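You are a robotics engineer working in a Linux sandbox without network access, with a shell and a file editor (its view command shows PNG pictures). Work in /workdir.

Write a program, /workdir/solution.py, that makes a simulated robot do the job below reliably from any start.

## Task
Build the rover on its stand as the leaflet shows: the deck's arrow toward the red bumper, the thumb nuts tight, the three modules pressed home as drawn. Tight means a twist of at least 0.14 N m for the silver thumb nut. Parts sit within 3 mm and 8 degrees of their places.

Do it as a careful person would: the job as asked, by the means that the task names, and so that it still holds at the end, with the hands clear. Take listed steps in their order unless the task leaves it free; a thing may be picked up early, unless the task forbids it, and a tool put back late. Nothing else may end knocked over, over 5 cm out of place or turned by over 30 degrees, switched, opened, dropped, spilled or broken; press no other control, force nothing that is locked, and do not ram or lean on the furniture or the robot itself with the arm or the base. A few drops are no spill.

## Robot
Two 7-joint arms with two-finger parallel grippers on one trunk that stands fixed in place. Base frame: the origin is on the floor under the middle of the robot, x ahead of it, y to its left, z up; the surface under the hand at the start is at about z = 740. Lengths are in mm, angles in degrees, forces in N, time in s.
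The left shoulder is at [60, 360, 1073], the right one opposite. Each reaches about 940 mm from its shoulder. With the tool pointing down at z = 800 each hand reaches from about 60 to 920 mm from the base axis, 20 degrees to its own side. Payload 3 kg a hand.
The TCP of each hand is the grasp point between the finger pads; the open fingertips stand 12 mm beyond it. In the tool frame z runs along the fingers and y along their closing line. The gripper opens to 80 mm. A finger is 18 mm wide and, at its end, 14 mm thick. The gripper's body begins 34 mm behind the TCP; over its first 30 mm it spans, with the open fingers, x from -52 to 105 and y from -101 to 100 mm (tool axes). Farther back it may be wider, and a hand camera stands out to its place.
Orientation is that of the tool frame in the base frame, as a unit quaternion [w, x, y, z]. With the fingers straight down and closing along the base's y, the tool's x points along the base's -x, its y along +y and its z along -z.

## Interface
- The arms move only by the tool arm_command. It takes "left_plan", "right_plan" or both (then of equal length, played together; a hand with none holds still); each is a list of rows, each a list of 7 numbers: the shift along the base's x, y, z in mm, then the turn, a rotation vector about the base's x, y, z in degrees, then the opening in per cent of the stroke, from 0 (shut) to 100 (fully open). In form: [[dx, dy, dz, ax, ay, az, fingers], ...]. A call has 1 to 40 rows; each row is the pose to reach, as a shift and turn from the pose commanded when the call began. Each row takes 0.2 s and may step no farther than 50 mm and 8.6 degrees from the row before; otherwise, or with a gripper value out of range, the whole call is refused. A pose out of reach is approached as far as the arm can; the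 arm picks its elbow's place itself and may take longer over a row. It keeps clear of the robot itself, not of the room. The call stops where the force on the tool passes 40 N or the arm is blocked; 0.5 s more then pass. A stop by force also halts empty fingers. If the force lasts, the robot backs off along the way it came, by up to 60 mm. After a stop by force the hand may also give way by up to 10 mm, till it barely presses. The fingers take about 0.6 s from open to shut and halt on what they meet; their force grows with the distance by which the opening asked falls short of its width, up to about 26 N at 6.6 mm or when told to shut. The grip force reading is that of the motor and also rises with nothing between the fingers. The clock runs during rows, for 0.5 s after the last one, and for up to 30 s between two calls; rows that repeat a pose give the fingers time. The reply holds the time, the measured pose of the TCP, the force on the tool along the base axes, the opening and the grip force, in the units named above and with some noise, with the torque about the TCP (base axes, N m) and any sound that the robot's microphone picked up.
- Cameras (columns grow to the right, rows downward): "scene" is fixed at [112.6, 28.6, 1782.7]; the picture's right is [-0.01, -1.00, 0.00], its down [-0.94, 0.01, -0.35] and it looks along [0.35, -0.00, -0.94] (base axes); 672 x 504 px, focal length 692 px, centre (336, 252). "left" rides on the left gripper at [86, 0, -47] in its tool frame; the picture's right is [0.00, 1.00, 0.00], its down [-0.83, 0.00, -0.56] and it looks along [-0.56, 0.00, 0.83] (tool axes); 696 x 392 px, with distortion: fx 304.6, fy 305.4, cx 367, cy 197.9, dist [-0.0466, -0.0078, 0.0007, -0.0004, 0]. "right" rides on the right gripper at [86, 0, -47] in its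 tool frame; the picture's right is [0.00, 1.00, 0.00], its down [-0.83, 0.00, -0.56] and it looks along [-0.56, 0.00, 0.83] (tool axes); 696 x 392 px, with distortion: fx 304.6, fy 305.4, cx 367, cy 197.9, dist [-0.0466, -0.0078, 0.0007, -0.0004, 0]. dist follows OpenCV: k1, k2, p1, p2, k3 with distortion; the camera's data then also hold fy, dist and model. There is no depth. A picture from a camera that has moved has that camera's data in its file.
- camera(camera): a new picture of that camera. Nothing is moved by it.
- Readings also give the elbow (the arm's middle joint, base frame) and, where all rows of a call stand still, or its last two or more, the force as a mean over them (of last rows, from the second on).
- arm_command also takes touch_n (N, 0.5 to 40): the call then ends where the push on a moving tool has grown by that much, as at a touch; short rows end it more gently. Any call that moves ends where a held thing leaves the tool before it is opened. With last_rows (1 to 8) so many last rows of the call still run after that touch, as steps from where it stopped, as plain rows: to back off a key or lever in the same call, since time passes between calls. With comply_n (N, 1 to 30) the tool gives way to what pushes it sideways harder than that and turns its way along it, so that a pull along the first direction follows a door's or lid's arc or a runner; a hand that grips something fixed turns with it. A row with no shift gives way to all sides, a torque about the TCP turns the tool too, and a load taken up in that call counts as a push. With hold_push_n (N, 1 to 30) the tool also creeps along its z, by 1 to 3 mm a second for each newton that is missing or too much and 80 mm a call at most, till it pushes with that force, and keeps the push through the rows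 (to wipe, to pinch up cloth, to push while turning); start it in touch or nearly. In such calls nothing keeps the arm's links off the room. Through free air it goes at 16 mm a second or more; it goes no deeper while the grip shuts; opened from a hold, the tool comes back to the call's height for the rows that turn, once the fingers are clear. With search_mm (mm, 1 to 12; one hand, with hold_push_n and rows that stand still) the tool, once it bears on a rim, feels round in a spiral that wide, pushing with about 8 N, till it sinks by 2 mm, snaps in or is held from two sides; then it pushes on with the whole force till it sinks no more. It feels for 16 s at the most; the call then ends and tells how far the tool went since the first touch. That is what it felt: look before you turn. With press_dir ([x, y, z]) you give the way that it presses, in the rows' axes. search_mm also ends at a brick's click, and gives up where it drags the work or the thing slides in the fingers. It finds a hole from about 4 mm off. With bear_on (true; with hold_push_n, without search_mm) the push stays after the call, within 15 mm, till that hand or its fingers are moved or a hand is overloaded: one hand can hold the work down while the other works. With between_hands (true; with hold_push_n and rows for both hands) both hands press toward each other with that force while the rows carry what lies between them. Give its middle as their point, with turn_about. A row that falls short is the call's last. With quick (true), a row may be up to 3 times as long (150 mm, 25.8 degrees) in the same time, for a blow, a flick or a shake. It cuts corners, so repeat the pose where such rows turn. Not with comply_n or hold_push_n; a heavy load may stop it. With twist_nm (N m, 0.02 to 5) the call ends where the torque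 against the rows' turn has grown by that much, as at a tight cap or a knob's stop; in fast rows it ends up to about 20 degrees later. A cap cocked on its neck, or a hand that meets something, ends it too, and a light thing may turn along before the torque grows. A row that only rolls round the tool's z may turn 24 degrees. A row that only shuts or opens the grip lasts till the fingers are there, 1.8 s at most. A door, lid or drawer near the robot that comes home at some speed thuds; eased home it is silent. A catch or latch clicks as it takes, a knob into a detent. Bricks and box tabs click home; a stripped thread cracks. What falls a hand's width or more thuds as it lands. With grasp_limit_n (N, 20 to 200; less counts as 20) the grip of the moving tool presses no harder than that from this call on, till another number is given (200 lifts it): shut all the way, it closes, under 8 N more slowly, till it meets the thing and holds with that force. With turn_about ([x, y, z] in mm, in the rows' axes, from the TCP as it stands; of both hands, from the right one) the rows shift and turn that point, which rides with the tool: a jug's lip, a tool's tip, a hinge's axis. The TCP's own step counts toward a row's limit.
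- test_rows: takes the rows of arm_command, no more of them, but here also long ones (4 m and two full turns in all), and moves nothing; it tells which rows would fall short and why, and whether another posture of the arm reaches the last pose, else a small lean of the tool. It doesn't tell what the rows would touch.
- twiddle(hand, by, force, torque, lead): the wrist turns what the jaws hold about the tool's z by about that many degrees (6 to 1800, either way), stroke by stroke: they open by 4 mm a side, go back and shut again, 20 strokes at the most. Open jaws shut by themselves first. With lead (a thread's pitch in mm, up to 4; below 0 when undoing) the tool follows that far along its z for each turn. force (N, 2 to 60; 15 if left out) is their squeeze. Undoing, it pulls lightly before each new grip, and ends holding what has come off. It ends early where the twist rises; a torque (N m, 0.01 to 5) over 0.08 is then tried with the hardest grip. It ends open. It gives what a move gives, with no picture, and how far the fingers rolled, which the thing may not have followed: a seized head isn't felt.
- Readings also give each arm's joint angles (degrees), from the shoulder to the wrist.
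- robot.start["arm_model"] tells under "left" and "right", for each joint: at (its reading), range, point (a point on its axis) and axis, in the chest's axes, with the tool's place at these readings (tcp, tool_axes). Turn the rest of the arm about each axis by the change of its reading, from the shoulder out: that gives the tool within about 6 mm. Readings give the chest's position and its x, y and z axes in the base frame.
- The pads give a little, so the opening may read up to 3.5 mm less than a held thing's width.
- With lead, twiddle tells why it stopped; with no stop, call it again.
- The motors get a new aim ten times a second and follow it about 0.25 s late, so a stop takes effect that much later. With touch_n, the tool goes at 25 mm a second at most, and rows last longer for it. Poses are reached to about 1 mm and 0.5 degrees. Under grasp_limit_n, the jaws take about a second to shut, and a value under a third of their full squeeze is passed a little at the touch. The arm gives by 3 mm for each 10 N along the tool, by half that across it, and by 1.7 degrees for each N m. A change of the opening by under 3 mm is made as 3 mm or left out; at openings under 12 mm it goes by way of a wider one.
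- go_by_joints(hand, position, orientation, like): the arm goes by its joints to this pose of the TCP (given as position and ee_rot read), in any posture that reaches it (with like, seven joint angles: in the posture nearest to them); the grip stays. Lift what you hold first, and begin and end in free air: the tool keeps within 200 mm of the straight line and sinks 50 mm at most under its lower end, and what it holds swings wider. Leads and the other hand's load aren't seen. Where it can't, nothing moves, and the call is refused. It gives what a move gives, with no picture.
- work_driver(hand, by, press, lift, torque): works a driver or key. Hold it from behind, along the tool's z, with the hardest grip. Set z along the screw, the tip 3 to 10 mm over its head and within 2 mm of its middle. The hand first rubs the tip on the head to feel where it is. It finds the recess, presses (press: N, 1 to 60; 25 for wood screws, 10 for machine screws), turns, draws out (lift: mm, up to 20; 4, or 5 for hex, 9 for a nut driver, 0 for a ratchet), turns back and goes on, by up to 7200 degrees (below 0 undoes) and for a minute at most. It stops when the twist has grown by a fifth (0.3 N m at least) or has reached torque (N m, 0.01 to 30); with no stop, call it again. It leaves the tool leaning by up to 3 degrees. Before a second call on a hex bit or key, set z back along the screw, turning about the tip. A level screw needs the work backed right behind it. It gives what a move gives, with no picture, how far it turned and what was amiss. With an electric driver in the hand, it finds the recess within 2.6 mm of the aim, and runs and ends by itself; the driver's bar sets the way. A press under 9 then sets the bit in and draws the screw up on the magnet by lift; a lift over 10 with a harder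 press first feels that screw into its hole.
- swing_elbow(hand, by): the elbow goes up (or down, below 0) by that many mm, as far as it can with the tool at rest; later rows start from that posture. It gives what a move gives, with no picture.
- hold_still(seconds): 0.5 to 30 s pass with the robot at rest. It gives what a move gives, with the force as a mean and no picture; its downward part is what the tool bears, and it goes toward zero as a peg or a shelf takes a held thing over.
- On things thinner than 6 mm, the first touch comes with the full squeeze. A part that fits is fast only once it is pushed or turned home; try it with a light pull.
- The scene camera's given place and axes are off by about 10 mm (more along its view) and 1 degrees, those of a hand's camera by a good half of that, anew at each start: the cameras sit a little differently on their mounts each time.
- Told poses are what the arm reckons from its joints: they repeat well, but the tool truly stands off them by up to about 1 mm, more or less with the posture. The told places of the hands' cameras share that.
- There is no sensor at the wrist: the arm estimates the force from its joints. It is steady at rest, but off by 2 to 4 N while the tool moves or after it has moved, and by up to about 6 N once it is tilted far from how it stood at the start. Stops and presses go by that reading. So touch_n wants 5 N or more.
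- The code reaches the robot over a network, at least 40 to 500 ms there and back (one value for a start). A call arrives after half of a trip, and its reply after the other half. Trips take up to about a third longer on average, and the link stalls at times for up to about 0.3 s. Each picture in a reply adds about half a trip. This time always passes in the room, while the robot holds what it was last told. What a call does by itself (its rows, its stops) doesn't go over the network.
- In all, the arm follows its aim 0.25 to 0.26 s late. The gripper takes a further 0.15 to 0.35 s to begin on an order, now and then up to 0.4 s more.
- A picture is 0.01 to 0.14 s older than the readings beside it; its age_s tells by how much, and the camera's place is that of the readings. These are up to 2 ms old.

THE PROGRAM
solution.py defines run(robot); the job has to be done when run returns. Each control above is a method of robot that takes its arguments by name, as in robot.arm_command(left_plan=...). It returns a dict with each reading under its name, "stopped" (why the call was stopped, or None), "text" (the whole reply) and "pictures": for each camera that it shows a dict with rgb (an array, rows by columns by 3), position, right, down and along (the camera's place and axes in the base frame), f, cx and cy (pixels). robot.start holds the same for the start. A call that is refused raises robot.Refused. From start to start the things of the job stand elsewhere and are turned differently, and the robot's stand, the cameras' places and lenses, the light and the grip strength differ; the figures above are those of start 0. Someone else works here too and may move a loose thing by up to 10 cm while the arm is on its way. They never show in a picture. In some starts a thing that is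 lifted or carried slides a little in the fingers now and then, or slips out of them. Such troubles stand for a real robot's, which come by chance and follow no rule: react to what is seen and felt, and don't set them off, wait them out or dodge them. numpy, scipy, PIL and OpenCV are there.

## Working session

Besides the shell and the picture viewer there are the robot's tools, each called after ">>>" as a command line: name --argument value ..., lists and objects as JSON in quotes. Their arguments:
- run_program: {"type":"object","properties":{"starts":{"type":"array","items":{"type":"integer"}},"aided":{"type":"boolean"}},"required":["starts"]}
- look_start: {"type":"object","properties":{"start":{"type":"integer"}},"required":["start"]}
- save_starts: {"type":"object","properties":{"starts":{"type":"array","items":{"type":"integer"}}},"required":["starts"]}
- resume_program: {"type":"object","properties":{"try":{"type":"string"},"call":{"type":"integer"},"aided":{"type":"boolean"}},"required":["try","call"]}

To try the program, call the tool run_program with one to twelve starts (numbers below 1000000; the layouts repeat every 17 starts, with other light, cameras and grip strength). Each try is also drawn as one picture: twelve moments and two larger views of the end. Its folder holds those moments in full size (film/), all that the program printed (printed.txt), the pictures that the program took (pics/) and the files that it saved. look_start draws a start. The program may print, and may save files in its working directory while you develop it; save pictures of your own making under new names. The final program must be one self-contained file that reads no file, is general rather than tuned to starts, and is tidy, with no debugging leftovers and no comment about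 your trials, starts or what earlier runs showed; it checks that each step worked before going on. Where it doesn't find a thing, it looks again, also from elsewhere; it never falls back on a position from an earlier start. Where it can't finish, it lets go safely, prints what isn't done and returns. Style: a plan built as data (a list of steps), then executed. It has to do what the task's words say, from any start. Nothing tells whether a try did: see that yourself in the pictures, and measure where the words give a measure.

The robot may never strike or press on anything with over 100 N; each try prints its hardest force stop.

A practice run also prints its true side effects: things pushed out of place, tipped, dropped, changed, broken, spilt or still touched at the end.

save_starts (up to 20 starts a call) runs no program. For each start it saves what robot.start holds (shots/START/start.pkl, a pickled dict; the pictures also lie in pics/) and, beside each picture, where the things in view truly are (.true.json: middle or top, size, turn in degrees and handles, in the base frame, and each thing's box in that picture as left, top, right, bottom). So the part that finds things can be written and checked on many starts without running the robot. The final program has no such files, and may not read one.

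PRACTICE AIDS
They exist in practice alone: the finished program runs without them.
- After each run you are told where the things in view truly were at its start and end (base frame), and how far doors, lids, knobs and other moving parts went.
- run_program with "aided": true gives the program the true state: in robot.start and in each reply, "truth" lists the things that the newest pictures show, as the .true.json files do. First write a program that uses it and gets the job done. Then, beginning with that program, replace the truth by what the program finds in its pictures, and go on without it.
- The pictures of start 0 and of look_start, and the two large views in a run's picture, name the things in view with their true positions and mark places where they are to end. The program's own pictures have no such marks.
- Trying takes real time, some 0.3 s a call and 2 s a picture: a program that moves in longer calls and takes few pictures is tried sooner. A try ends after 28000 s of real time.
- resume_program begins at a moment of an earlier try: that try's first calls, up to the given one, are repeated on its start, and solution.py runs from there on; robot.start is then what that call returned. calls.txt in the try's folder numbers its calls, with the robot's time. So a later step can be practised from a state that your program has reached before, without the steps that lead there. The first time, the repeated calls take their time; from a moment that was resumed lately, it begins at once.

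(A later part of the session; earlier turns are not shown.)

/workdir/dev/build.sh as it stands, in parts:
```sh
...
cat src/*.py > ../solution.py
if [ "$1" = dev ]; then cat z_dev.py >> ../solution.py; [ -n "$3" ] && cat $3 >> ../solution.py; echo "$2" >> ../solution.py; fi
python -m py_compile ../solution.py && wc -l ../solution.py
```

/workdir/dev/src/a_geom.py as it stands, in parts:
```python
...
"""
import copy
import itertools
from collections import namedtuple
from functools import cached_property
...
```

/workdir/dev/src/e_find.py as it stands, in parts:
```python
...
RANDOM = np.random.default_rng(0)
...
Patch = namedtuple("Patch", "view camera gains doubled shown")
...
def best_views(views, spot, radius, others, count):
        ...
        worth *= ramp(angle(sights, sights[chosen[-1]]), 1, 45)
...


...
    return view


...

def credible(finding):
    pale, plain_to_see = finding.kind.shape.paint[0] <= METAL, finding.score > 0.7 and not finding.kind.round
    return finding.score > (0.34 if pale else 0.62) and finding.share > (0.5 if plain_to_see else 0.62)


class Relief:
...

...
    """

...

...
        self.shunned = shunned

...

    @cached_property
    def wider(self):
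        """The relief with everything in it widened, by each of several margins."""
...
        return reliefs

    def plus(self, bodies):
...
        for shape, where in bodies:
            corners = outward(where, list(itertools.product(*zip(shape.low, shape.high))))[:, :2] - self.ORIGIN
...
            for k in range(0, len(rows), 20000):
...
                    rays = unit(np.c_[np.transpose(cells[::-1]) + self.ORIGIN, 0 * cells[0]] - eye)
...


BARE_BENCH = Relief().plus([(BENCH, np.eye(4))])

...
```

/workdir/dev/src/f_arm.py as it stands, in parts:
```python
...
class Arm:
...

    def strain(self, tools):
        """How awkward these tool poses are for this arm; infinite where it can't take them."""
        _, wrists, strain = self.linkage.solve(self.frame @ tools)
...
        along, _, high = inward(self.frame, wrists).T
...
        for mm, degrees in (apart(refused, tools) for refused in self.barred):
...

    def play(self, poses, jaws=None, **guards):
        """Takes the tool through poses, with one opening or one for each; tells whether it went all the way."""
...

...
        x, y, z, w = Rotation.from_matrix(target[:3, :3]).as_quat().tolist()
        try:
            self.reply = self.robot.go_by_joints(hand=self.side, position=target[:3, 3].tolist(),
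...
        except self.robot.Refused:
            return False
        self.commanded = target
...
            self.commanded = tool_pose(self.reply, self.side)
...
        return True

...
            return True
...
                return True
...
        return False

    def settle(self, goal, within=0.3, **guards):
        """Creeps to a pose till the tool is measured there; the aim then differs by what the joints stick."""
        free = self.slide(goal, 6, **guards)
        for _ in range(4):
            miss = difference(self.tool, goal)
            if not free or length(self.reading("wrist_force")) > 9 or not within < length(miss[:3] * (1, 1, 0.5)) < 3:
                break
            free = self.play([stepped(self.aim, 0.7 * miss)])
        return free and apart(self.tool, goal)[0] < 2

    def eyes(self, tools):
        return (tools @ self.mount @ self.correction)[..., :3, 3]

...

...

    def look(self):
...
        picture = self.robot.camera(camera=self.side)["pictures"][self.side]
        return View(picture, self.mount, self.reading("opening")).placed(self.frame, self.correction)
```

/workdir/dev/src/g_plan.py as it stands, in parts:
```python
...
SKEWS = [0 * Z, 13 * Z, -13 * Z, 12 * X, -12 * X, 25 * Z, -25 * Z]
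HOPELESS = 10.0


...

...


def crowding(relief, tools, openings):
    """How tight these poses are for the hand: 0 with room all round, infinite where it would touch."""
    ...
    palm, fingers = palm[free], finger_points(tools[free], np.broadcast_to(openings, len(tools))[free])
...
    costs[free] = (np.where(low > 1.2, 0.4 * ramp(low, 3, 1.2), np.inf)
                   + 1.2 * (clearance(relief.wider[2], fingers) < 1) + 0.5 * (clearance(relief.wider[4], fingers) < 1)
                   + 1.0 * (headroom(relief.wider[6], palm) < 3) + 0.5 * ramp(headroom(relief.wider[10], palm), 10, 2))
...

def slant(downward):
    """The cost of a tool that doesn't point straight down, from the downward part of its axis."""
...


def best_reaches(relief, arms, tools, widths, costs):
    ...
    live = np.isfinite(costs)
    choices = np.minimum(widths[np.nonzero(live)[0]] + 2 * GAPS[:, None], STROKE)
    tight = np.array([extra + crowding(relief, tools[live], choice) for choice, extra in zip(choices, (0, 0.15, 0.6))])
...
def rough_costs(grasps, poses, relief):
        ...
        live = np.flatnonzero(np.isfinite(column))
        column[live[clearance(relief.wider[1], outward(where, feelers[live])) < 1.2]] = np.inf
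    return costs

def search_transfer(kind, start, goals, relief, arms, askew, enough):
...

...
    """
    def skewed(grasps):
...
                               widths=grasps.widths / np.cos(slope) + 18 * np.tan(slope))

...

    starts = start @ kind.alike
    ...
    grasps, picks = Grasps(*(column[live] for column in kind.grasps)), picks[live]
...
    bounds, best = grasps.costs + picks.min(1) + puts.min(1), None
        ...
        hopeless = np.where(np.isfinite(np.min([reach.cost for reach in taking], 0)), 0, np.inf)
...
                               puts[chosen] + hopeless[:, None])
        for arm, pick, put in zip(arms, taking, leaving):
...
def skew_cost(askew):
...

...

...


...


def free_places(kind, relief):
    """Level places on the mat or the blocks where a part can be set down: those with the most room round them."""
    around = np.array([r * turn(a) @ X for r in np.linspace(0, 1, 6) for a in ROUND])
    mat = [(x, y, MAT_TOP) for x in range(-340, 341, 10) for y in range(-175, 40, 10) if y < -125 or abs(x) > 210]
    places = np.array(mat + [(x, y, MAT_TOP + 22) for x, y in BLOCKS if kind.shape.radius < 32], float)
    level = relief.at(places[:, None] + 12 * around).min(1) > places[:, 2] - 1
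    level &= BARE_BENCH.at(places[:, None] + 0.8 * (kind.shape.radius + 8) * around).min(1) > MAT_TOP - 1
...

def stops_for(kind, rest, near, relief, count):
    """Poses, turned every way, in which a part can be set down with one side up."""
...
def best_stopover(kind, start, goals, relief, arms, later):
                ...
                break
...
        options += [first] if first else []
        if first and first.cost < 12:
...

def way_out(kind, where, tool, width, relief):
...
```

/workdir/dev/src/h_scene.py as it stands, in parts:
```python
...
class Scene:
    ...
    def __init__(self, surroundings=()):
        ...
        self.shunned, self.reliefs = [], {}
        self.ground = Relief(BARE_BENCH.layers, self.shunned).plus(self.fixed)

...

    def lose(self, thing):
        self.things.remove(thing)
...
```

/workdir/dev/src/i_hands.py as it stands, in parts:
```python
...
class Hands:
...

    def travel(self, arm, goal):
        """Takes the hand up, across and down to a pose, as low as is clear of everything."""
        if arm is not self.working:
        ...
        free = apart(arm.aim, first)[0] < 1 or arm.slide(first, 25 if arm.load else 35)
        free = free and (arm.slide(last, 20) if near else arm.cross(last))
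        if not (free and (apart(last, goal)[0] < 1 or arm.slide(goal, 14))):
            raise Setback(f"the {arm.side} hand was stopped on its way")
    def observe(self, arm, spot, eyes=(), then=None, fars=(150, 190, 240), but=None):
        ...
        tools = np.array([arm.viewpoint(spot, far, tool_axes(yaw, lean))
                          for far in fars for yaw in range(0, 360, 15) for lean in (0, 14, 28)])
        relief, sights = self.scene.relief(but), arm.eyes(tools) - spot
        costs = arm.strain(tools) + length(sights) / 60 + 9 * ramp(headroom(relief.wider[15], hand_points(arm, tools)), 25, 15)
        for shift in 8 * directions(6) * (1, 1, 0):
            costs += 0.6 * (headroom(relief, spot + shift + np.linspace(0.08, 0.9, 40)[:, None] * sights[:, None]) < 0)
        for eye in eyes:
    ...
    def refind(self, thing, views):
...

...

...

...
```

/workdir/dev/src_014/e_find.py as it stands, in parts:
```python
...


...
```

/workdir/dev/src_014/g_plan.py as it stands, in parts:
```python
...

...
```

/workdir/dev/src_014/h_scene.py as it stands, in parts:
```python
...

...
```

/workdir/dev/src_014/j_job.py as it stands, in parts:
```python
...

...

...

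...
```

```bash
cd /workdir/dev; diff -rq src src_014; cat > e1.py <<'E'
from ed import *
# ---- relief with the space under overhangs
s=open('src/e_find.py').read()
a,b=s.index('class Relief:'),s.index('BARE_BENCH = ')
s=s[:a]+'''class Relief:
    """The workplace in cells of a millimetre, and the tool poses that have come to grief in it.

    Its layers hold the top of each cell, and the floor and the negative ceiling of the space under an overhang.
    """

    ORIGIN, SIZE = np.array([-600, -250]), (1300, 620)

    def __init__(self, layers=None, shunned=()):
        self.layers = layers or [np.full(self.SIZE[::-1], -200, np.float32)] * 3
        self.shunned = shunned

    def at(self, points, layer=0):
        return nearest(self.layers[layer], points[..., :2] - self.ORIGIN)

    @cached_property
    def wider(self):
        """The relief with everything in it widened, by each of several margins."""
        reliefs, layers, reached = {}, self.layers, 0
        for margin in (1, 2, 4, 6, 10, 15):
            layers, reached = [grow(layer, margin - reached) for layer in layers[:3 if margin < 6 else 1]], margin
            reliefs[margin] = Relief(layers)
        return reliefs

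    def plus(self, bodies):
        tops, floors, ceilings = (layer.copy() for layer in self.layers)
        for shape, where in bodies:
            corners = outward(where, list(itertools.product(*zip(shape.low, shape.high))))[:, :2] - self.ORIGIN
            (left, near), (right, far) = np.clip([corners.min(0), corners.max(0) + 2], 0, self.SIZE).astype(int)
            rows, cols = (grid.ravel() for grid in np.mgrid[near:far, left:right])
            for k in range(0, len(rows), 20000):
                cells, hits = (rows[k:k + 20000], cols[k:k + 20000]), []
                for eye in np.r_[corners.mean(0) + self.ORIGIN, 0] + np.outer((1e6, -1e6), Z):
                    rays = unit(np.c_[np.transpose(cells[::-1]) + self.ORIGIN, 0 * cells[0]] - eye)
                    hits.append(eye[2] + rays[:, 2] * cast([(shape, where)], eye, rays)[0])
                top, bottom = hits
                aloft = bottom > floors[cells] + 12
                tops[cells] = np.maximum(tops[cells], top)
                floors[cells] = np.maximum(floors[cells], np.where(aloft & (top > MAT_TOP + 1), -np.inf, top))
                ceilings[cells] = np.maximum(ceilings[cells], np.where(top > floors[cells] + 1, 3 - bottom, -np.inf))
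        return Relief([tops, floors, ceilings], self.shunned)


'''+s[b:]
open('src/e_find.py','w').write(s)
sub('h','Relief(BARE_BENCH.heights, self.shunned)','Relief(BARE_BENCH.layers, self.shunned)')
sub('g','''def crowding(''','''def clearance(relief, points):
    """Like headroom, but points may also pass under an overhang."""
    high = points[..., 2]
    under = np.minimum(high - relief.at(points, 1), -relief.at(points, 2) - high)
    return np.maximum(high - relief.at(points), under).min(-1)


def crowding(''')
sub('g','''    low = headroom(relief.wider[1], fingers)''','''    low = clearance(relief.wider[1], fingers)''')
sub('g','''1.2 * (headroom(relief.wider[2], fingers) < 1) + 0.5 * (headroom(relief.wider[4], fingers) < 1)''','''1.2 * (clearance(relief.wider[2], fingers) < 1) + 0.5 * (clearance(relief.wider[4], fingers) < 1)''')
sub('g','column[live[headroom(relief.wider[1], outward(where, feelers[live])) < 1.2]]','column[live[clearance(relief.wider[1], outward(where, feelers[live])) < 1.2]]')
redef('g','slant','''
def slant(downward):
    """The cost of a tool that doesn't point straight down, from the downward part of its axis."""
    degrees = np.degrees(np.arccos(np.clip(downward, -1, 1)))
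    return np.where(degrees < 70, (degrees / 45) ** 2 + 3 * ramp(degrees, 50, 70), np.inf)
''')
redef('g','way_out','''
def way_out(kind, where, tool, width, relief):
    """The least shift that brings a grasped part and the fingers out from under whatever hangs over them."""
    shifts = 3 * Z + np.array([[far * turn(a) @ X for far in (0, 3, 6, 10, 15, 21, 28, 36, 45)] for a in ROUND])
    points, tools = carried(moved(where, shifts.reshape(-1, 3)), kind.skin), moved(tool, shifts.reshape(-1, 3))
    covered = np.maximum(np.mean(points[..., 2] < relief.wider[1].at(points), 1), 0.01)
    covered += 0.3 * (headroom(relief.wider[1], finger_points(tools, width)) < 0)
    sunken = -clearance(relief, points)
    blocked = np.isinf(crowding(relief, tools, width)) | (sunken > max(sunken[0], 0) + 1)
    costs = covered + 0.002 * length(shifts).ravel() + np.cumsum(blocked.reshape(shifts.shape[:2]), 1).ravel()
    return shifts.reshape(-1, 3)[costs.argmin()]
''')
# ---- tipping at stopovers
sub('g','''def search_transfer(kind, start, goals, relief, arms, askew, enough):
    """The best transfer that costs less than enough, with the jaws coming at the part askew by that turn."""
    def skewed(grasps):
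        slope = np.radians(length(askew))
        return grasps._replace(tools=grasps.tools @ pose(axes=turn(askew)),
                               widths=grasps.widths / np.cos(slope) + 18 * np.tan(slope))
''','''def search_transfer(kind, start, goals, relief, arms, askew, enough):
    """The best transfer that costs less than enough.

    askew is a turn in the tool's axes. About x and z, the jaws come at the part askew and right it as they shut;
    about y, they leave it tipped, and it rights itself.
    """
    def skewed(grasps):
        slope = np.radians(length(askew[::2]))
        return grasps._replace(tools=grasps.tools @ pose(axes=turn(askew * (1, 0, 1))),
                               widths=grasps.widths / np.cos(slope) + 18 * np.tan(slope))

    def tipped(grasps):
        middles = np.einsum("nji,nj->ni", grasps.tools[:, :3, :3], kind.shape.middle - grasps.tools[:, :3, 3])
        return grasps._replace(tools=grasps.tools @ pose(middles, turn(askew * Y)) @ pose(-middles))
''')
sub('g','puts = 1.3 * rough_costs(grasps, ends, relief) + np.repeat([cost for cost, _ in goals], len(ends) // len(goals))',
 'puts = 1.3 * rough_costs(tipped(grasps), ends, relief)\n    puts += np.repeat([cost for cost, _ in goals], len(ends) // len(goals))')
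sub('g','''        leaving = best_reaches(relief, arms, ends @ some.tools[:, None], some.widths, puts[chosen] + hopeless[:, None])''',
'''        leaving = best_reaches(relief, arms, ends @ tipped(some).tools[:, None], some.widths,
                               puts[chosen] + hopeless[:, None])''')
sub('g','return abs(askew) @ (0.16, 0, 0.1)','return abs(askew) @ (0.16, 0.03, 0.1)')
sub('g','''        first = stops and best_transfer(kind, start, stops, relief, arms, HOPELESS + min(cost for cost, _ in stops))
''','''        tips = [side * tip * Y for tip in (10, 25, 40) for side in (-1, 1) if tip < 0.65 * tipping_angle(kind, rest)]
        enough = HOPELESS + min((cost for cost, _ in stops), default=0)
        first = stops and best_transfer(kind, start, stops, relief, arms, enough, SKEWS[:1] + tips + SKEWS[1:])
''')
sub('g','''def free_places(''','''def tipping_angle(kind, rest):
    """How far an evenly built part can be tipped from a rest and still falls back onto it; 0 for other parts."""
    degrees = np.arange(0, 90, 3)
    ups = turn(np.array(ROUND))[:, None] @ turn(np.outer(degrees, X)) @ Z @ turn_onto(Z, rest).T
    heights = np.max(ups @ (kind.shape.middle - kind.skin).T, -1)
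    rising = heights.max(1) > heights[:, 0] + 0.5
    return degrees[heights[rising].argmax(1)].min() if len(kind.alike) > 1 else 0


def toppled(kind, where, relief):
    """A part's pose once it has come down onto the nearest of its steady sides."""
    ups = np.concatenate(kind.steady_rests @ (where @ kind.alike)[:, :3, :3].swapaxes(1, 2))
    axes = turn_onto(ups[ups[:, 2].argmax()], Z) @ where[:3, :3]
    return lowered(kind, pose(outward(where, kind.shape.middle) - axes @ kind.shape.middle, axes), relief)


def free_places(''')
sub('i','''        arm.slide(moved(arm.aim, -down * Z), 5, touch_n=12)
        self.let_go(arm, put.opening)
''','''        arm.slide(moved(arm.aim, -down * Z), 5, touch_n=12)
        self.let_go(arm, put.opening)
        thing.pose = toppled(thing.kind, thing.pose, relief)
''')
sub('i','''        relief = self.scene.relief(arm.load)
        down = min(headroom(relief, outward(arm.aim @ arm.held, arm.load.kind.skin)) + 0.6,''','''        thing, relief = arm.load, self.scene.relief(arm.load)
        down = min(headroom(relief, outward(arm.aim @ arm.held, thing.kind.skin)) + 0.6,''')
# ---- arms
redef('f','strain','''
    def strain(self, tools):
        """How awkward these tool poses are for this arm; infinite where it can't take them."""
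        _, wrists, strain = self.linkage.solve(self.frame @ tools)
        ends = np.array([wrists, (self.frame @ tools)[:, :3, 3]])
        crossing = np.max(-self.outside * ends[..., 1], 0)
        other_arm = length(ends[..., :2] - self.linkage.points[0, :2] * (1, -1)).min(0)
        folded = length(wrists - self.linkage.points[1])
        along, _, high = inward(self.frame, wrists).T
        fine = (crossing < 280) & (high > 165) & (along < WALL - 95) & (other_arm > 235) & (wrists[:, 0] > 120)
        strain = strain + ramp(crossing, 0, 280) ** 2 + ramp(high, 215, 165) + ramp(other_arm, 300, 235)
        strain += ramp(folded, 280, 220) + ramp(wrists[:, 0], 200, 120)
        for mm, degrees in (apart(refused, tools) for refused in self.barred):
            strain += 6 * ramp(mm, 160, 80) * ramp(degrees, 60, 15)
        return np.where(fine, strain, np.inf)
''')
redef('f','swing','''
    def swing(self, goal, like=None):
        """Goes to a pose by the joints, and ends with the elbow up; tells whether the robot found a way."""
        target, like = self.frame @ goal, self.posture(goal) if like is None else like
        x, y, z, w = Rotation.from_matrix(target[:3, :3]).as_quat().tolist()
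        try:
            self.reply = self.robot.go_by_joints(hand=self.side, position=target[:3, 3].tolist(),
                                                 orientation=[w, x, y, z], like=like.tolist())
        except self.robot.Refused:
            return False
        self.commanded = target
        if self.reply["stopped"] or max(apart(self.tool, goal)) > 4:
            self.commanded = tool_pose(self.reply, self.side)
            raise Setback(f"the {self.side} hand was stopped on its way")
        return True

    def cross(self, goal):
        """Swings to a pose, in short hops where the robot finds no long way; a pose that it won't take is barred."""
        if self.swing(goal):
            return True
        postures = np.linspace(self.reading("joint angles"), self.posture(goal), 6)[1:-1]
        for number, (hop, posture) in enumerate(zip(inverse(self.frame) @ self.linkage.forward(postures)[0], postures)):
            if (self.swing(hop, posture) or number < 2 and self.slide(hop, 20)) and self.swing(goal):
                return True
        self.barred.append(goal)
        return False
''')
redef('i','cross','')
sub('i','self.cross(arm, last)','arm.cross(last)')
sub('i','''on its way")


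    def observe''','''on its way")

    def observe''')
sub('f','''    def look(self):
        self.reply = self.robot.hold_still(seconds=0.5)
''','''    def pause(self, seconds):
        self.reply = self.robot.hold_still(seconds=seconds)

    def look(self):
        self.pause(0.5)
''')
# ---- shade
sub('e','''    return [views[k] for k in chosen]
''','''    return [brightened(views[k], spot, radius, others) for k in chosen]


def brightened(view, spot, radius, others):
    """The view, made brighter as far as the bench round a spot lies in shade."""
    around = spot + np.concatenate([far * radius * turn(np.array(ROUND)) @ X for far in (1.2, 1.6)])
    around[:, 2] = BARE_BENCH.at(around)
    uv = view.project(around)
    bare = view.shows(uv) & (around[:, 2] > -1) & np.isinf(cast(others, view.eye, unit(around - view.eye))[0])
    view = copy.copy(view)
    if bare.sum() > 10 and spot[2] < PLATE_TOP:
        level = np.percentile(sample(view.balanced, uv[None, bare]).max(-1), 60)
        view.gain = view.gain * np.float32(np.clip(MAT_BRIGHTNESS / level, 1, 2.5))
    return view
''')
sub('e','PATCH = 96','PATCH, MAT_BRIGHTNESS = 96, 115')
sub('a','import itertools\n','import copy\nimport itertools\n')
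E
python e1.py && cat > t1.py <<'E'
from lib import *
b=restore('14/2',1173); sc=b.scene
print(b.arms[0].linkage.points[:2])
for k in KINDS.values(): print(k.name,[tipping_angle(k,r) for r in k.steady_rests])
for ns in ((664,667,670,673,676),(680,683,686),(660,)):
    vs=[getview('14/2',n) for n in ns]; spot=np.array([-50.,61,13]); K=KINDS['thumb nut']
    print([ (brightened(v,spot,14,sc.bodies()).gain/v.gain)[0] for v in vs])
    f=search(K,spot,resting_poses(K,spot,6,sc.relief()),vs,sc.bodies()); print(f.score,f.share,fmt(f.pose))
t=Thing(K,f.pose); t.pose=pose((-47.5,58,14)); sc.things.append(t)
t0=time.time(); print(ftr(best_transfer(K,t.pose,goals_of(NUT_SEATS[3]),sc.relief(t),b.arms)),time.time()-t0)
tr=best_stopover(K,t.pose,goals_of(NUT_SEATS[3]),sc.relief(t),b.arms,sc.relief(t)); print(ftr(tr),time.time()-t0)
if tr: print(way_out(K,t.pose,tr.pick.tool,21,sc.relief(t)))
b=restore('14/2',652); sc=b.scene
for t in sc.loose(K):
    t0=time.time(); print(fmt(t.pose),ftr(best_transfer(K,t.pose,goals_of(NUT_SEATS[3]),sc.relief(t),b.arms)),'|',ftr(best_stopover(K,t.pose,goals_of(NUT_SEATS[3]),sc.relief(t),b.arms,sc.relief(t))),time.time()-t0)
E
python t1.py
```

```text
[[  60.06  360.02 1073.  ]
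 [  60.06  360.02 1073.  ]]
deck [0]
wheel drive [0, 0, 0, 0, 0, 0]
battery [np.int64(63), np.int64(27), np.int64(27), np.int64(63), np.int64(15), np.int64(15)]
motor driver [0, 0, 0, 0]
controller [0, 0, 0, 0]
range sensor [0, 0, 0, 0, 0]
thumb nut [np.int64(75), np.int64(30), np.int64(60)]
spacer [np.int64(27), np.int64(63)]
[np.float32(1.7673229), np.float32(1.0), np.float32(2.2093866), np.float32(1.7249701), np.float32(1.7374512)]
0.35001197821693786 0.777625414730665 (-47.5,58.0,13.9 t8)
[np.float32(1.5756369), np.float32(1.5919781), np.float32(1.5597565)]
0.504480303960042 0.9829475119437119 (-47.2,58.6,15.9 t7)
[np.float32(1.9115008)]
0.7874778460556741 0.7915836112428819 (-47.7,58.2,12.3 t3)
None 0.6466059684753418
None 13.043011665344238
(-105.6,-207.3,9.3 t89) right c8.4 w21 op41/35 44/45 -> (40.0,-36.0,79.0 t0) | right c5.0 w21 op35/35 23/28 -> (-40.0,-165.0,14.1 t40) 13.289132833480835
(9.9,77.3,13.7 t1) left c3.6 w21 op40/35 8/8 -> (40.0,-36.0,79.0 t0) | left c2.5 w21 op30/35 30/20 -> (80.0,-175.0,14.0 t10) 8.397455930709839
```

```bash
cd /workdir/dev; cat > e2.py <<'E'
from ed import *
open('src/g_plan.py','a').write('''

def best_drag(kind, where, relief, arms):
    """How shut fingertips can drag a part by its top into the open: the arm, the tool's pose and the shift, or None."""
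    spot = outward(where, kind.shape.middle)
    axes = np.array([tool_axes(yaw, lean) for yaw in range(0, 360, 15) for lean in (0, 15, 30, 38, 45)])
    tools = np.concatenate([pose(spot, axes) @ pose((x, y, -FINGERTIP)) for x in (8, 2) for y in (0, -11, 11)])
    tools = moved(tools, -np.outer(headroom(BARE_BENCH.plus([(kind.shape, where)]), finger_points(tools, 0)) + 0.5, Z))
    reaches = best_reaches(relief, arms, tools[:, None], np.full(len(tools), -2 * GAPS[0]), slant(-tools[:, 2, 2:3]))
    costs = np.array([reach.cost for reach in reaches]) + np.repeat([0, 0.5, 0.5, 0.3, 0.8, 0.8], len(axes))
    shifts = np.array([[far * turn(a) @ X for far in range(0, 61, 6)] for a in ROUND])
    around = (spot + shifts)[..., None, :] + (kind.shape.radius + 40) * DISC
    closeness = np.mean(abs(np.maximum(relief.at(around), -80) - MAT_TOP), -1)
    sunken = -clearance(relief, outward(where, kind.skin) + shifts[..., None, :])
    closeness[np.cumsum(sunken > max(sunken[0, 0], 0) + 1.5, 1) > 0] = np.inf
    closeness[(BARE_BENCH.at(spot + shifts - 20 * Y) < -1) & (shifts[..., 1] < 0)] = np.inf
    options = []
    for which, k in np.transpose(np.unravel_index(np.argsort(costs, axis=None)[:24], costs.shape)):
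        tight = crowding(relief, moved(tools[k], shifts.reshape(-1, 3)), 0).reshape(closeness.shape)
        total = (costs[which, k] + np.maximum.accumulate(tight, 1) + closeness / 3 + 0.02 * length(shifts))[:, 2:]
        options.append((total.min(), arms[which], tools[k], shifts[:, 2:].reshape(-1, 3)[total.argmin()]))
    cost, *drag = min(options, key=lambda option: option[0])
    return drag if np.isfinite(cost) else None
''')
sub('g','''    around = np.array([r * turn(a) @ X for r in np.linspace(0, 1, 6) for a in ROUND])
''','')
s=open('src/g_plan.py').read(); a,b=s.index('def free_places'),s.index('def stops_for'); open('src/g_plan.py','w').write(s[:a]+s[a:b].replace('* around','* DISC')+s[b:])
sub('g','HOPELESS = 10.0\n','DISC = np.array([r * turn(a) @ X for r in np.linspace(0, 1, 6) for a in ROUND])\nHOPELESS = 10.0\n')
sub('g','choices = np.minimum(widths[np.nonzero(live)[0]] + 2 * GAPS[:, None], STROKE)','choices = np.clip(widths[np.nonzero(live)[0]] + 2 * GAPS[:, None], 0, STROKE)')
sub('h','''    def lose(self''','''    def neighbours(self, thing):
        """The loose parts next to one, the nearest first, that haven't been set aside often."""
        gaps = {other: other.kind.shape.distance(inward(other.pose, outward(thing.pose, thing.kind.skin))).min()
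                for other in self.things if other is not thing and other.seat is None and other.stopovers < 3}
        return [other for other in sorted(gaps, key=gaps.get) if gaps[other] < 35]

    def obstacles(self, seat):
        """The loose parts that lie on the rover, or where a seat's part is to be."""
        return [thing for thing in self.things if thing.seat is None and (
            np.all(abs(thing.spot - (0, 0, PLATE_TOP + 100)) < (125, 60, 100))
            or seat.kind.shape.distance(inward(seat.pose, outward(thing.pose, thing.kind.skin))).min() < 3)]

    def lose(self''')
sub('i','''for yaw in range(0, 360, 15) for lean in (0, 14, 28)])''','''for yaw in range(0, 360, 15) for lean in (-16, 0, 14, 28)])''')
sub('i','''        costs = arm.strain(tools) + length(sights) / 60 + 9 * ramp(headroom(relief.wider[15], hand_points(arm, tools)), 25, 15)
''','''        costs = arm.strain(tools) + length(sights) / 60 + 3 * ramp(angle(sights, Z), 32, 60)
        costs += 20 * ramp(headroom(relief.wider[15], hand_points(arm, tools)), 25, 10)
''')
sub('i','costs += 0.6 * (headroom(relief, spot','costs += 0.6 * (clearance(relief, spot')
sub('j','(130 + radius,))','(130 + radius, 190 + radius))')
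sub('i','''        if not (finding and credible(finding)):
            self.scene.lose''','''        if not (finding and (credible(finding) or kind.round and plausible(finding))):
            self.scene.lose''')
sub('e','''def credible(finding):
''','''def plausible(finding):
    """Whether a finding is good enough where just that part is expected."""
    return finding.score > 0.1 and finding.share > 0.5


def credible(finding):
    """Whether a finding is good enough by itself."""
''')
sub('e','''    return finding.score > (0.34 if pale else 0.62) and finding.share > (0.5 if plain_to_see else 0.62)''',
'''    least = 0.34 - 0.12 * ramp(finding.share, 0.72, 0.82) if pale else 0.62
    return finding.score > least and finding.share > (0.5 if plain_to_see else 0.62)''')
sub('j','best and best.share > 0.5 and best.score > 0.1 and sits_in','best and plausible(best) and sits_in')
redef('i','set_aside','''
    def set_aside(self, arm):
        """Leaves the load, as it is held now, at a free place or else where it came from."""
        kind, relief = arm.load.kind, self.scene.relief(arm.load)
        stops = [(number, stop) for number, rest in enumerate(kind.steady_rests)
                 for stop in stops_for(kind, rest, arm.tool[:3, 3], relief, 40)]
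        dislikes, stops = map(np.array, zip(*stops, (8, arm.load.pose)))
        tools = moved(stops @ inverse(arm.held), np.array([0, 2, 5, 9, 16])[:, None, None] * Z)
        costs = slant(-tools[..., 2, 2]) + np.arange(5)[:, None] ** 1.5 + dislikes
        reach, = best_reaches(relief, [arm], tools.reshape(1, -1, 4, 4), arm.reading("opening")[None], costs.reshape(1, -1))
        if np.isinf(reach.cost[0]):
            raise Setback(f"there is no place to set the {kind.name} down")
        self.set_down(arm, Reach(*(column[0] for column in reach)))

    def drag(self, thing):
        """Drags a part that no hand can grasp into the open, under the shut fingertips; tells whether there was a way."""
        way = best_drag(thing.kind, thing.pose, self.scene.relief(thing), self.by_turn())
        if way:
            arm, tool, shift = way
            self.travel(arm, backed_off(tool, 50), 0)
            self.scene.shunned.append(tool)
            if arm.settle(moved(tool, 3.5 * Z), 0.7, touch_n=10):
                arm.sink(tool[2, 3] - 2, 1.2)
                arm.slide(moved(arm.aim, shift), 4, touch_n=14)
                thing.pose = moved(thing.pose, shift)
            arm.slide(moved(arm.tool, 4 * Z), 4)
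            self.let_go(arm, 0)
        return bool(way)
''')
redef('i','recover','''
    def recover(self):
        """After a setback: brings the working hand into free air, with nothing in it."""
        arm = self.working
        if not arm:
            return
        arm.pause(1.5)
        if arm.load and arm.reading("opening") < 4:
            arm.load.pose = lowered(arm.load.kind, arm.tool @ arm.held, self.scene.relief(arm.load))
            self.scene.lose(arm.load)
            arm.load = None
        if arm.load and apart(arm.tool @ arm.held, arm.load.pose)[0] < 5:
            self.let_go(arm, arm.reading("opening") + 6)
        if headroom(self.scene.relief(arm.load).wider[15], hand_points(arm, arm.tool[None]))[0] < 20:
            arm.slide(moved(arm.tool, 45 * Z) if arm.load else backed_off(arm.tool, 35), 8)
        if arm.load:
            self.study_load(arm)
            self.set_aside(arm)
''')
sub('i','''    def travel(self, arm, goal):
        """Takes the hand up, across and down to a pose, as low as is clear of everything."""''','''    def travel(self, arm, goal, opening=None):
        """Takes the hand up, across and down to a pose, as low as is clear of everything; the jaws are set aloft."""''')
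sub('i','''        if not (free and (apart(last, goal)''','''        if free and opening is not None:
            arm.set_jaws(opening)
        if not (free and (apart(last, goal)''')
redef('j','sink','')
sub('j','''fingers")


    def push''','''fingers")

    def push''')
sub('j','self.sink(arm, tool[2, 3] + drop + 0.2)','arm.sink(tool[2, 3] + drop + 0.2)')
sub('f','''    def eyes(self''','''    def sink(self, lowest, lag=2.6):
        """Lowers the tool to a height, or till it lags behind its aim, as it does by 3 mm for each 10 N."""
        free = self.tool[2, 3] - self.aim[2, 3]
        while self.tool[2, 3] > lowest and self.tool[2, 3] - self.aim[2, 3] < free + lag:
            if not self.slide(moved(self.aim, -np.clip(self.tool[2, 3] - lowest, 1, lag + 0.4) * Z), 3):
                break

    def eyes(self''')
sub('z_dev.py',"""wrap(Builder, 'sink', lambda r, m, s, a, low: say(f' sink {a.load.kind.name} above""","""wrap(Hands, 'drag', lambda r, m, s, t: say('DRAG', t.kind.name, r, fmt(m), fmt(t.pose)), lambda s, t: t.pose)
wrap(Arm, 'sink', lambda r, m, a, low, *x: say(f' sink {a.load and a.load.kind.name} above""")
sub('j','''    def shift(self''','''    def free_up(self, thing):
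        """Makes room round a part: sets a neighbour aside, or drags the part out; tells whether there was a way."""
        if any(self.move_away(other) for other in self.scene.neighbours(thing)):
            return True
        if not self.drag(thing):
            return False
        self.review(thing.spot)
        return True

    def shift(self''')
sub('j','''            for thing in sorted(self.scene.loose(seat.kind), key=lambda thing: length(thing.spot)):
''','''            urgent = [thing for thing in self.scene.obstacles(seat) if thing.kind is seat.kind]
            for thing in sorted(self.scene.loose(seat.kind), key=lambda thing: (thing not in urgent, length(thing.spot))):
''')
sub('j','''            for cost, thing, direct in sorted(options, key=lambda option: option[0]):''','''            for cost, thing, direct in sorted(options, key=lambda option: (option[1] not in urgent, option[0])):''')
sub('j','if not any(self.move_away(other) for _, thing, _ in options for other in self.scene.neighbours(thing)):','if not any(self.free_up(thing) for _, thing, _ in options):')
sub('j','''        for thing in self.scene.things:
            if thing.seat is None and thing.kind is not seat.kind and thing.spot[2] > PLATE_TOP and length(thing.spot[:2]) < 130:
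                self.move_away(thing)
''','''        for _ in range(4):
            others = [thing for thing in self.scene.obstacles(seat) if thing.kind is not seat.kind]
            if not any(self.move_away(thing) or self.free_up(thing) for thing in others):
                break
''')
E
python e2.py && cat > t2.py <<'E'
from lib import *
def fd(d): return d and (d[0].side,d[1][:3,3],angle(d[1][:3,2],-Z),d[2])
b=restore('14/2',1173); sc=b.scene; K=KINDS['thumb nut']
t=Thing(K,pose((-47.5,58,14))); sc.things.append(t)
t0=time.time(); print(fd(best_drag(K,t.pose,sc.relief(t),b.arms)),time.time()-t0)
ck=max(int(os.path.basename(f)[2:-4]) for f in glob.glob(rundir('14/4')+'/ck*.pkl'))
b=restore('14/4',ck); sc=b.scene; K=KINDS['spacer']; print([(t.kind.name,fmt(t.pose)) for t in sc.things if not t.seat]); print(sc.fixed[2][1]@np.r_[0,-165,0,1])
for t in sc.loose(K):
    t0=time.time(); print(fmt(t.pose),t.pose[:3,2],ftr(best_transfer(K,t.pose,goals_of(SPACER_SEATS[3]),sc.relief(t),b.arms)),'|',ftr(best_stopover(K,t.pose,goals_of(SPACER_SEATS[3]),sc.relief(t),b.arms,sc.relief(t))),time.time()-t0)
    print([o.kind.name for o in sc.neighbours(t)],fd(best_drag(K,t.pose,sc.relief(t),b.arms)))
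E
python t2.py; grep -E "TAKE|PRINT|STEP" ../runs/014_start4/log.txt | cut -c1-120 | head -12
```

```text
('left', array([-36.5 ,  64.12,  34.89]), np.float64(37.99999999999999), array([12.73, 12.73,  0.  ])) 0.503472089767456
[('deck', '(255.1,19.8,23.1 t0)'), ('thumb nut', '(100.9,-205.8,10.0 t90)'), ('range sensor', '(430.0,-54.1,6.3 t89)'), ('controller', '(453.2,-121.0,10.5 t7)'), ('thumb nut', '(185.2,-202.2,9.5 t46)'), ('motor driver', '(318.6,-100.4,17.8 t31)'), ('thumb nut', '(-24.4,-201.6,9.4 t50)'), ('thumb nut', '(314.7,-166.3,13.9 t1)'), ('spacer', '(109.4,97.5,5.7 t89)')]
[ -6.06 126.92  -4.33   1.  ]
(109.4,97.5,5.7 t89) [-0.05  1.    0.01] None | None 19.706018447875977
[] ('right', array([109.44,  89.54,  23.73]), np.float64(0.0), array([12.,  0.,  0.]))
#0 STEP 0 find the kit sim 0 real 0 cpu 1
#80 STEP 1 find the parts sim 118 real 131 cpu 22
#80 STEP 2 make room round the chassis sim 118 real 131 cpu 22
#80 TAKE battery (-46.1,-99.1,17.2 t1) left c1.4 w36 op50/50 1/0 -> (50.0,-155.0,17.5 t0)
#100 STEP 3 place the rear left wheel drive sim 176 real 191 cpu 39
#100 TAKE wheel drive (-231.8,19.9,27.6 t26) left c2.1 w10 op24/24 26/0 -> (-84.0,26.0,52.7 t0)
#132 STEP 4 place the front left wheel drive sim 239 real 248 cpu 42
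#132 TAKE wheel drive (-328.8,116.2,17.4 t37) left c1.3 w40 op54/49 37/0 -> (84.0,26.0,52.7 t0)
#160 STEP 5 place the rear right wheel drive sim 292 real 305 cpu 48
#160 TAKE wheel drive (-177.6,-141.9,24.6 t26) left c2.9 w10 op24/24 30/15 -> (-84.0,-26.0,52.7 t0)
#193 STEP 6 place the front right wheel drive sim 345 real 357 cpu 52
#193 TAKE wheel drive (-257.1,-176.1,24.1 t26) left c5.4 w40 op54/54 12/11 -> (-64.2,-139.3,25.1 t26)
```

```bash
cd /workdir/dev; cat > t3.py <<'E'
from lib import *
ck=max(int(os.path.basename(f)[2:-4]) for f in glob.glob(rundir('14/4')+'/ck*.pkl'))
for ck in (80,ck):
  b=restore('14/4',ck); sc=b.scene; K=KINDS['spacer']; t=[t for t in sc.loose(K) if abs(t.pose[0,3]-109)<2][0]; R=sc.relief(t)
  print([R.at(np.array([109.,y,0])) for y in range(110,220,10)])
  for yaw in (90,270):
    for lean in (-15,-7.5,0,7.5,15,22.5,30):
        T=pose((109.4,99,0),tool_axes(yaw+3,lean))[None]; T=moved(T,np.r_[0,-T[0,1,2]*12,0]); T=moved(T,(1.3-headroom(BARE_BENCH,finger_points(T,20))[0])*Z)
        p=carried(T,PALM_SHELL)[0]; h=p[:,2]-R.wider[4].at(p)
        print(yaw,lean,T[0,:3,3],crowding(R,T,20),h.min(),PALM_SHELL[h.argmin()])
E
python t3.py; python vw.py 500 3 14/4:10,13,34
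```

```text
[np.float32(0.0), np.float32(3.6152253), np.float32(20.895617), np.float32(38.17541), np.float32(55.454605), np.float32(72.73321), np.float32(90.01121), np.float32(107.28861), np.float32(124.56542), np.float32(141.84163), np.float32(159.11725)]
90 -15 [109.4  95.9  15.7] [inf] -12.859828866208815 [107.   13.2 -49. ]
90 -7.5 [109.4   97.44  14.87] [inf] 1.2822913739848332 [107.   13.2 -49. ]
90 0 [109.4  99.   13.8] [inf] -11.320384216192167 [-53. -15. -44.]
90 7.5 [109.4  100.56  14.87] [inf] -29.520832365140862 [-53. -15. -44.]
90 15 [109.4 102.1  15.7] [inf] -45.24647464867152 [-53. -15. -44.]
90 22.5 [109.4  103.59  16.29] [inf] -61.71090960258716 [-53. -15. -44.]
90 30 [109.4  104.99  16.63] [inf] -87.66419919270791 [ -59.4    -8.49 -106.  ]
270 -15 [109.4 102.1  15.7] [inf] -148.16719809827015 [107.  22. -49.]
270 -7.5 [109.4  100.56  14.87] [inf] -125.38776401530305 [107.  22. -49.]
270 0 [109.4  99.   13.8] [inf] -100.09837646472735 [107.  22. -49.]
270 7.5 [109.4   97.44  14.87] [inf] -69.93556659517223 [107.  22. -49.]
270 15 [109.4  95.9  15.7] [inf] -39.467803916173665 [107.  22. -49.]
270 22.5 [109.4   94.41  16.29] [inf] -16.442251274918533 [-31.   -75.39 -64.  ]
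270 30 [109.4   93.01  16.63] [inf] -19.969565449002268 [-53.   -7.5 -44. ]
[np.float32(0.0), np.float32(3.6152253), np.float32(20.895617), np.float32(38.17541), np.float32(55.454605), np.float32(72.73321), np.float32(90.01121), np.float32(107.28861), np.float32(124.56542), np.float32(141.84163), np.float32(159.11725)]
90 -15 [109.4  95.9  15.7] [inf] -26.709674752439284 [107.   13.2 -49. ]
90 -7.5 [109.4   97.44  14.87] [inf] -12.567558326942901 [107.   13.2 -49. ]
90 0 [109.4  99.   13.8] [inf] -11.320384216192167 [-53. -15. -44.]
90 7.5 [109.4  100.56  14.87] [inf] -29.520832365140862 [-53. -15. -44.]
90 15 [109.4 102.1  15.7] [inf] -45.24647464867152 [-53. -15. -44.]
90 22.5 [109.4  103.59  16.29] [inf] -61.71090960258716 [-53. -15. -44.]
90 30 [109.4  104.99  16.63] [inf] -87.66419919270791 [ -59.4    -8.49 -106.  ]
270 -15 [109.4 102.1  15.7] [inf] -148.16719809827015 [107.  22. -49.]
270 -7.5 [109.4  100.56  14.87] [inf] -125.38776401530305 [107.  22. -49.]
270 0 [109.4  99.   13.8] [inf] -100.09837646472735 [107.  22. -49.]
270 7.5 [109.4   97.44  14.87] [inf] -69.93556659517223 [107.  22. -49.]
270 15 [109.4  95.9  15.7] [inf] -39.467803916173665 [107.  22. -49.]
270 22.5 [109.4   94.41  16.29] [inf] -42.132095263284114 [-20.   -30.74 -34.  ]
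270 30 [109.4   93.01  16.63] [inf] -46.22695312332126 [-20.   -21.96 -34.  ]
```

```bash
cd /workdir/dev; cat > t4.py <<'E'
from lib import *
for r in ('13/1','13/3','13/8','13/11','14/2','14/4','14/5','14/6','14/10','14/12','14/18'):
    ck=min(int(os.path.basename(f)[2:-4]) for f in glob.glob(rundir(r)+'/ck*.pkl'))
    d=pickle.load(open(f'{rundir(r)}/ck{ck}.pkl','rb')); P=d['fixed'][0][2]; print(r,P@np.r_[0,-160,0,1],angle(P[:3,2],Z),P[:3,0])
b=restore('14/4',80); ims=[]
for n in viewnums('14/4')[:27]:
    v=getview('14/4',n)
    if n<8: continue
    a=[a for a in b.arms if a.side==v.d['side']][0]; v.placed(a.frame,a.correction)
    if v.shows(v.project(np.array([109.,125,5]))): ims.append(crop(v,(130,120,10),110,b.scene.bodies(),400))
save('a',ims[:8],4)
E
python t4.py
```

```text
13/1 [-56.74 174.64  -0.     1.  ] 59.999999999999986 [ 1.   -0.03  0.  ]
13/3 [-81.89 164.37  -0.     1.  ] 59.999999999999986 [ 1.   -0.05  0.  ]
13/8 [-11.87 179.11  -0.     1.  ] 59.999999999999986 [ 0.98 -0.19  0.  ]
13/11 [ 11.25 162.67   0.     1.  ] 59.999999999999986 [ 1.   -0.07  0.  ]
14/2 [-40.49 170.96  -0.     1.  ] 59.999999999999986 [1.   0.05 0.  ]
14/4 [ -5.89 129.41   0.     1.  ] 59.999999999999986 [ 1.   -0.07  0.  ]
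14/5 [ 31.63 170.48   0.     1.  ] 59.999999999999986 [ 1.   -0.03  0.  ]
14/6 [-93.2  172.45  -0.     1.  ] 59.999999999999986 [ 1.   -0.03  0.  ]
14/10 [-56.31 178.52  -0.     1.  ] 59.999999999999986 [1.   0.07 0.  ]
14/12 [-49.43 154.44   0.     1.  ] 59.999999999999986 [1.   0.02 0.  ]
14/18 [-56.02 174.38  -0.     1.  ] 59.999999999999986 [ 1.   -0.03  0.  ]
```

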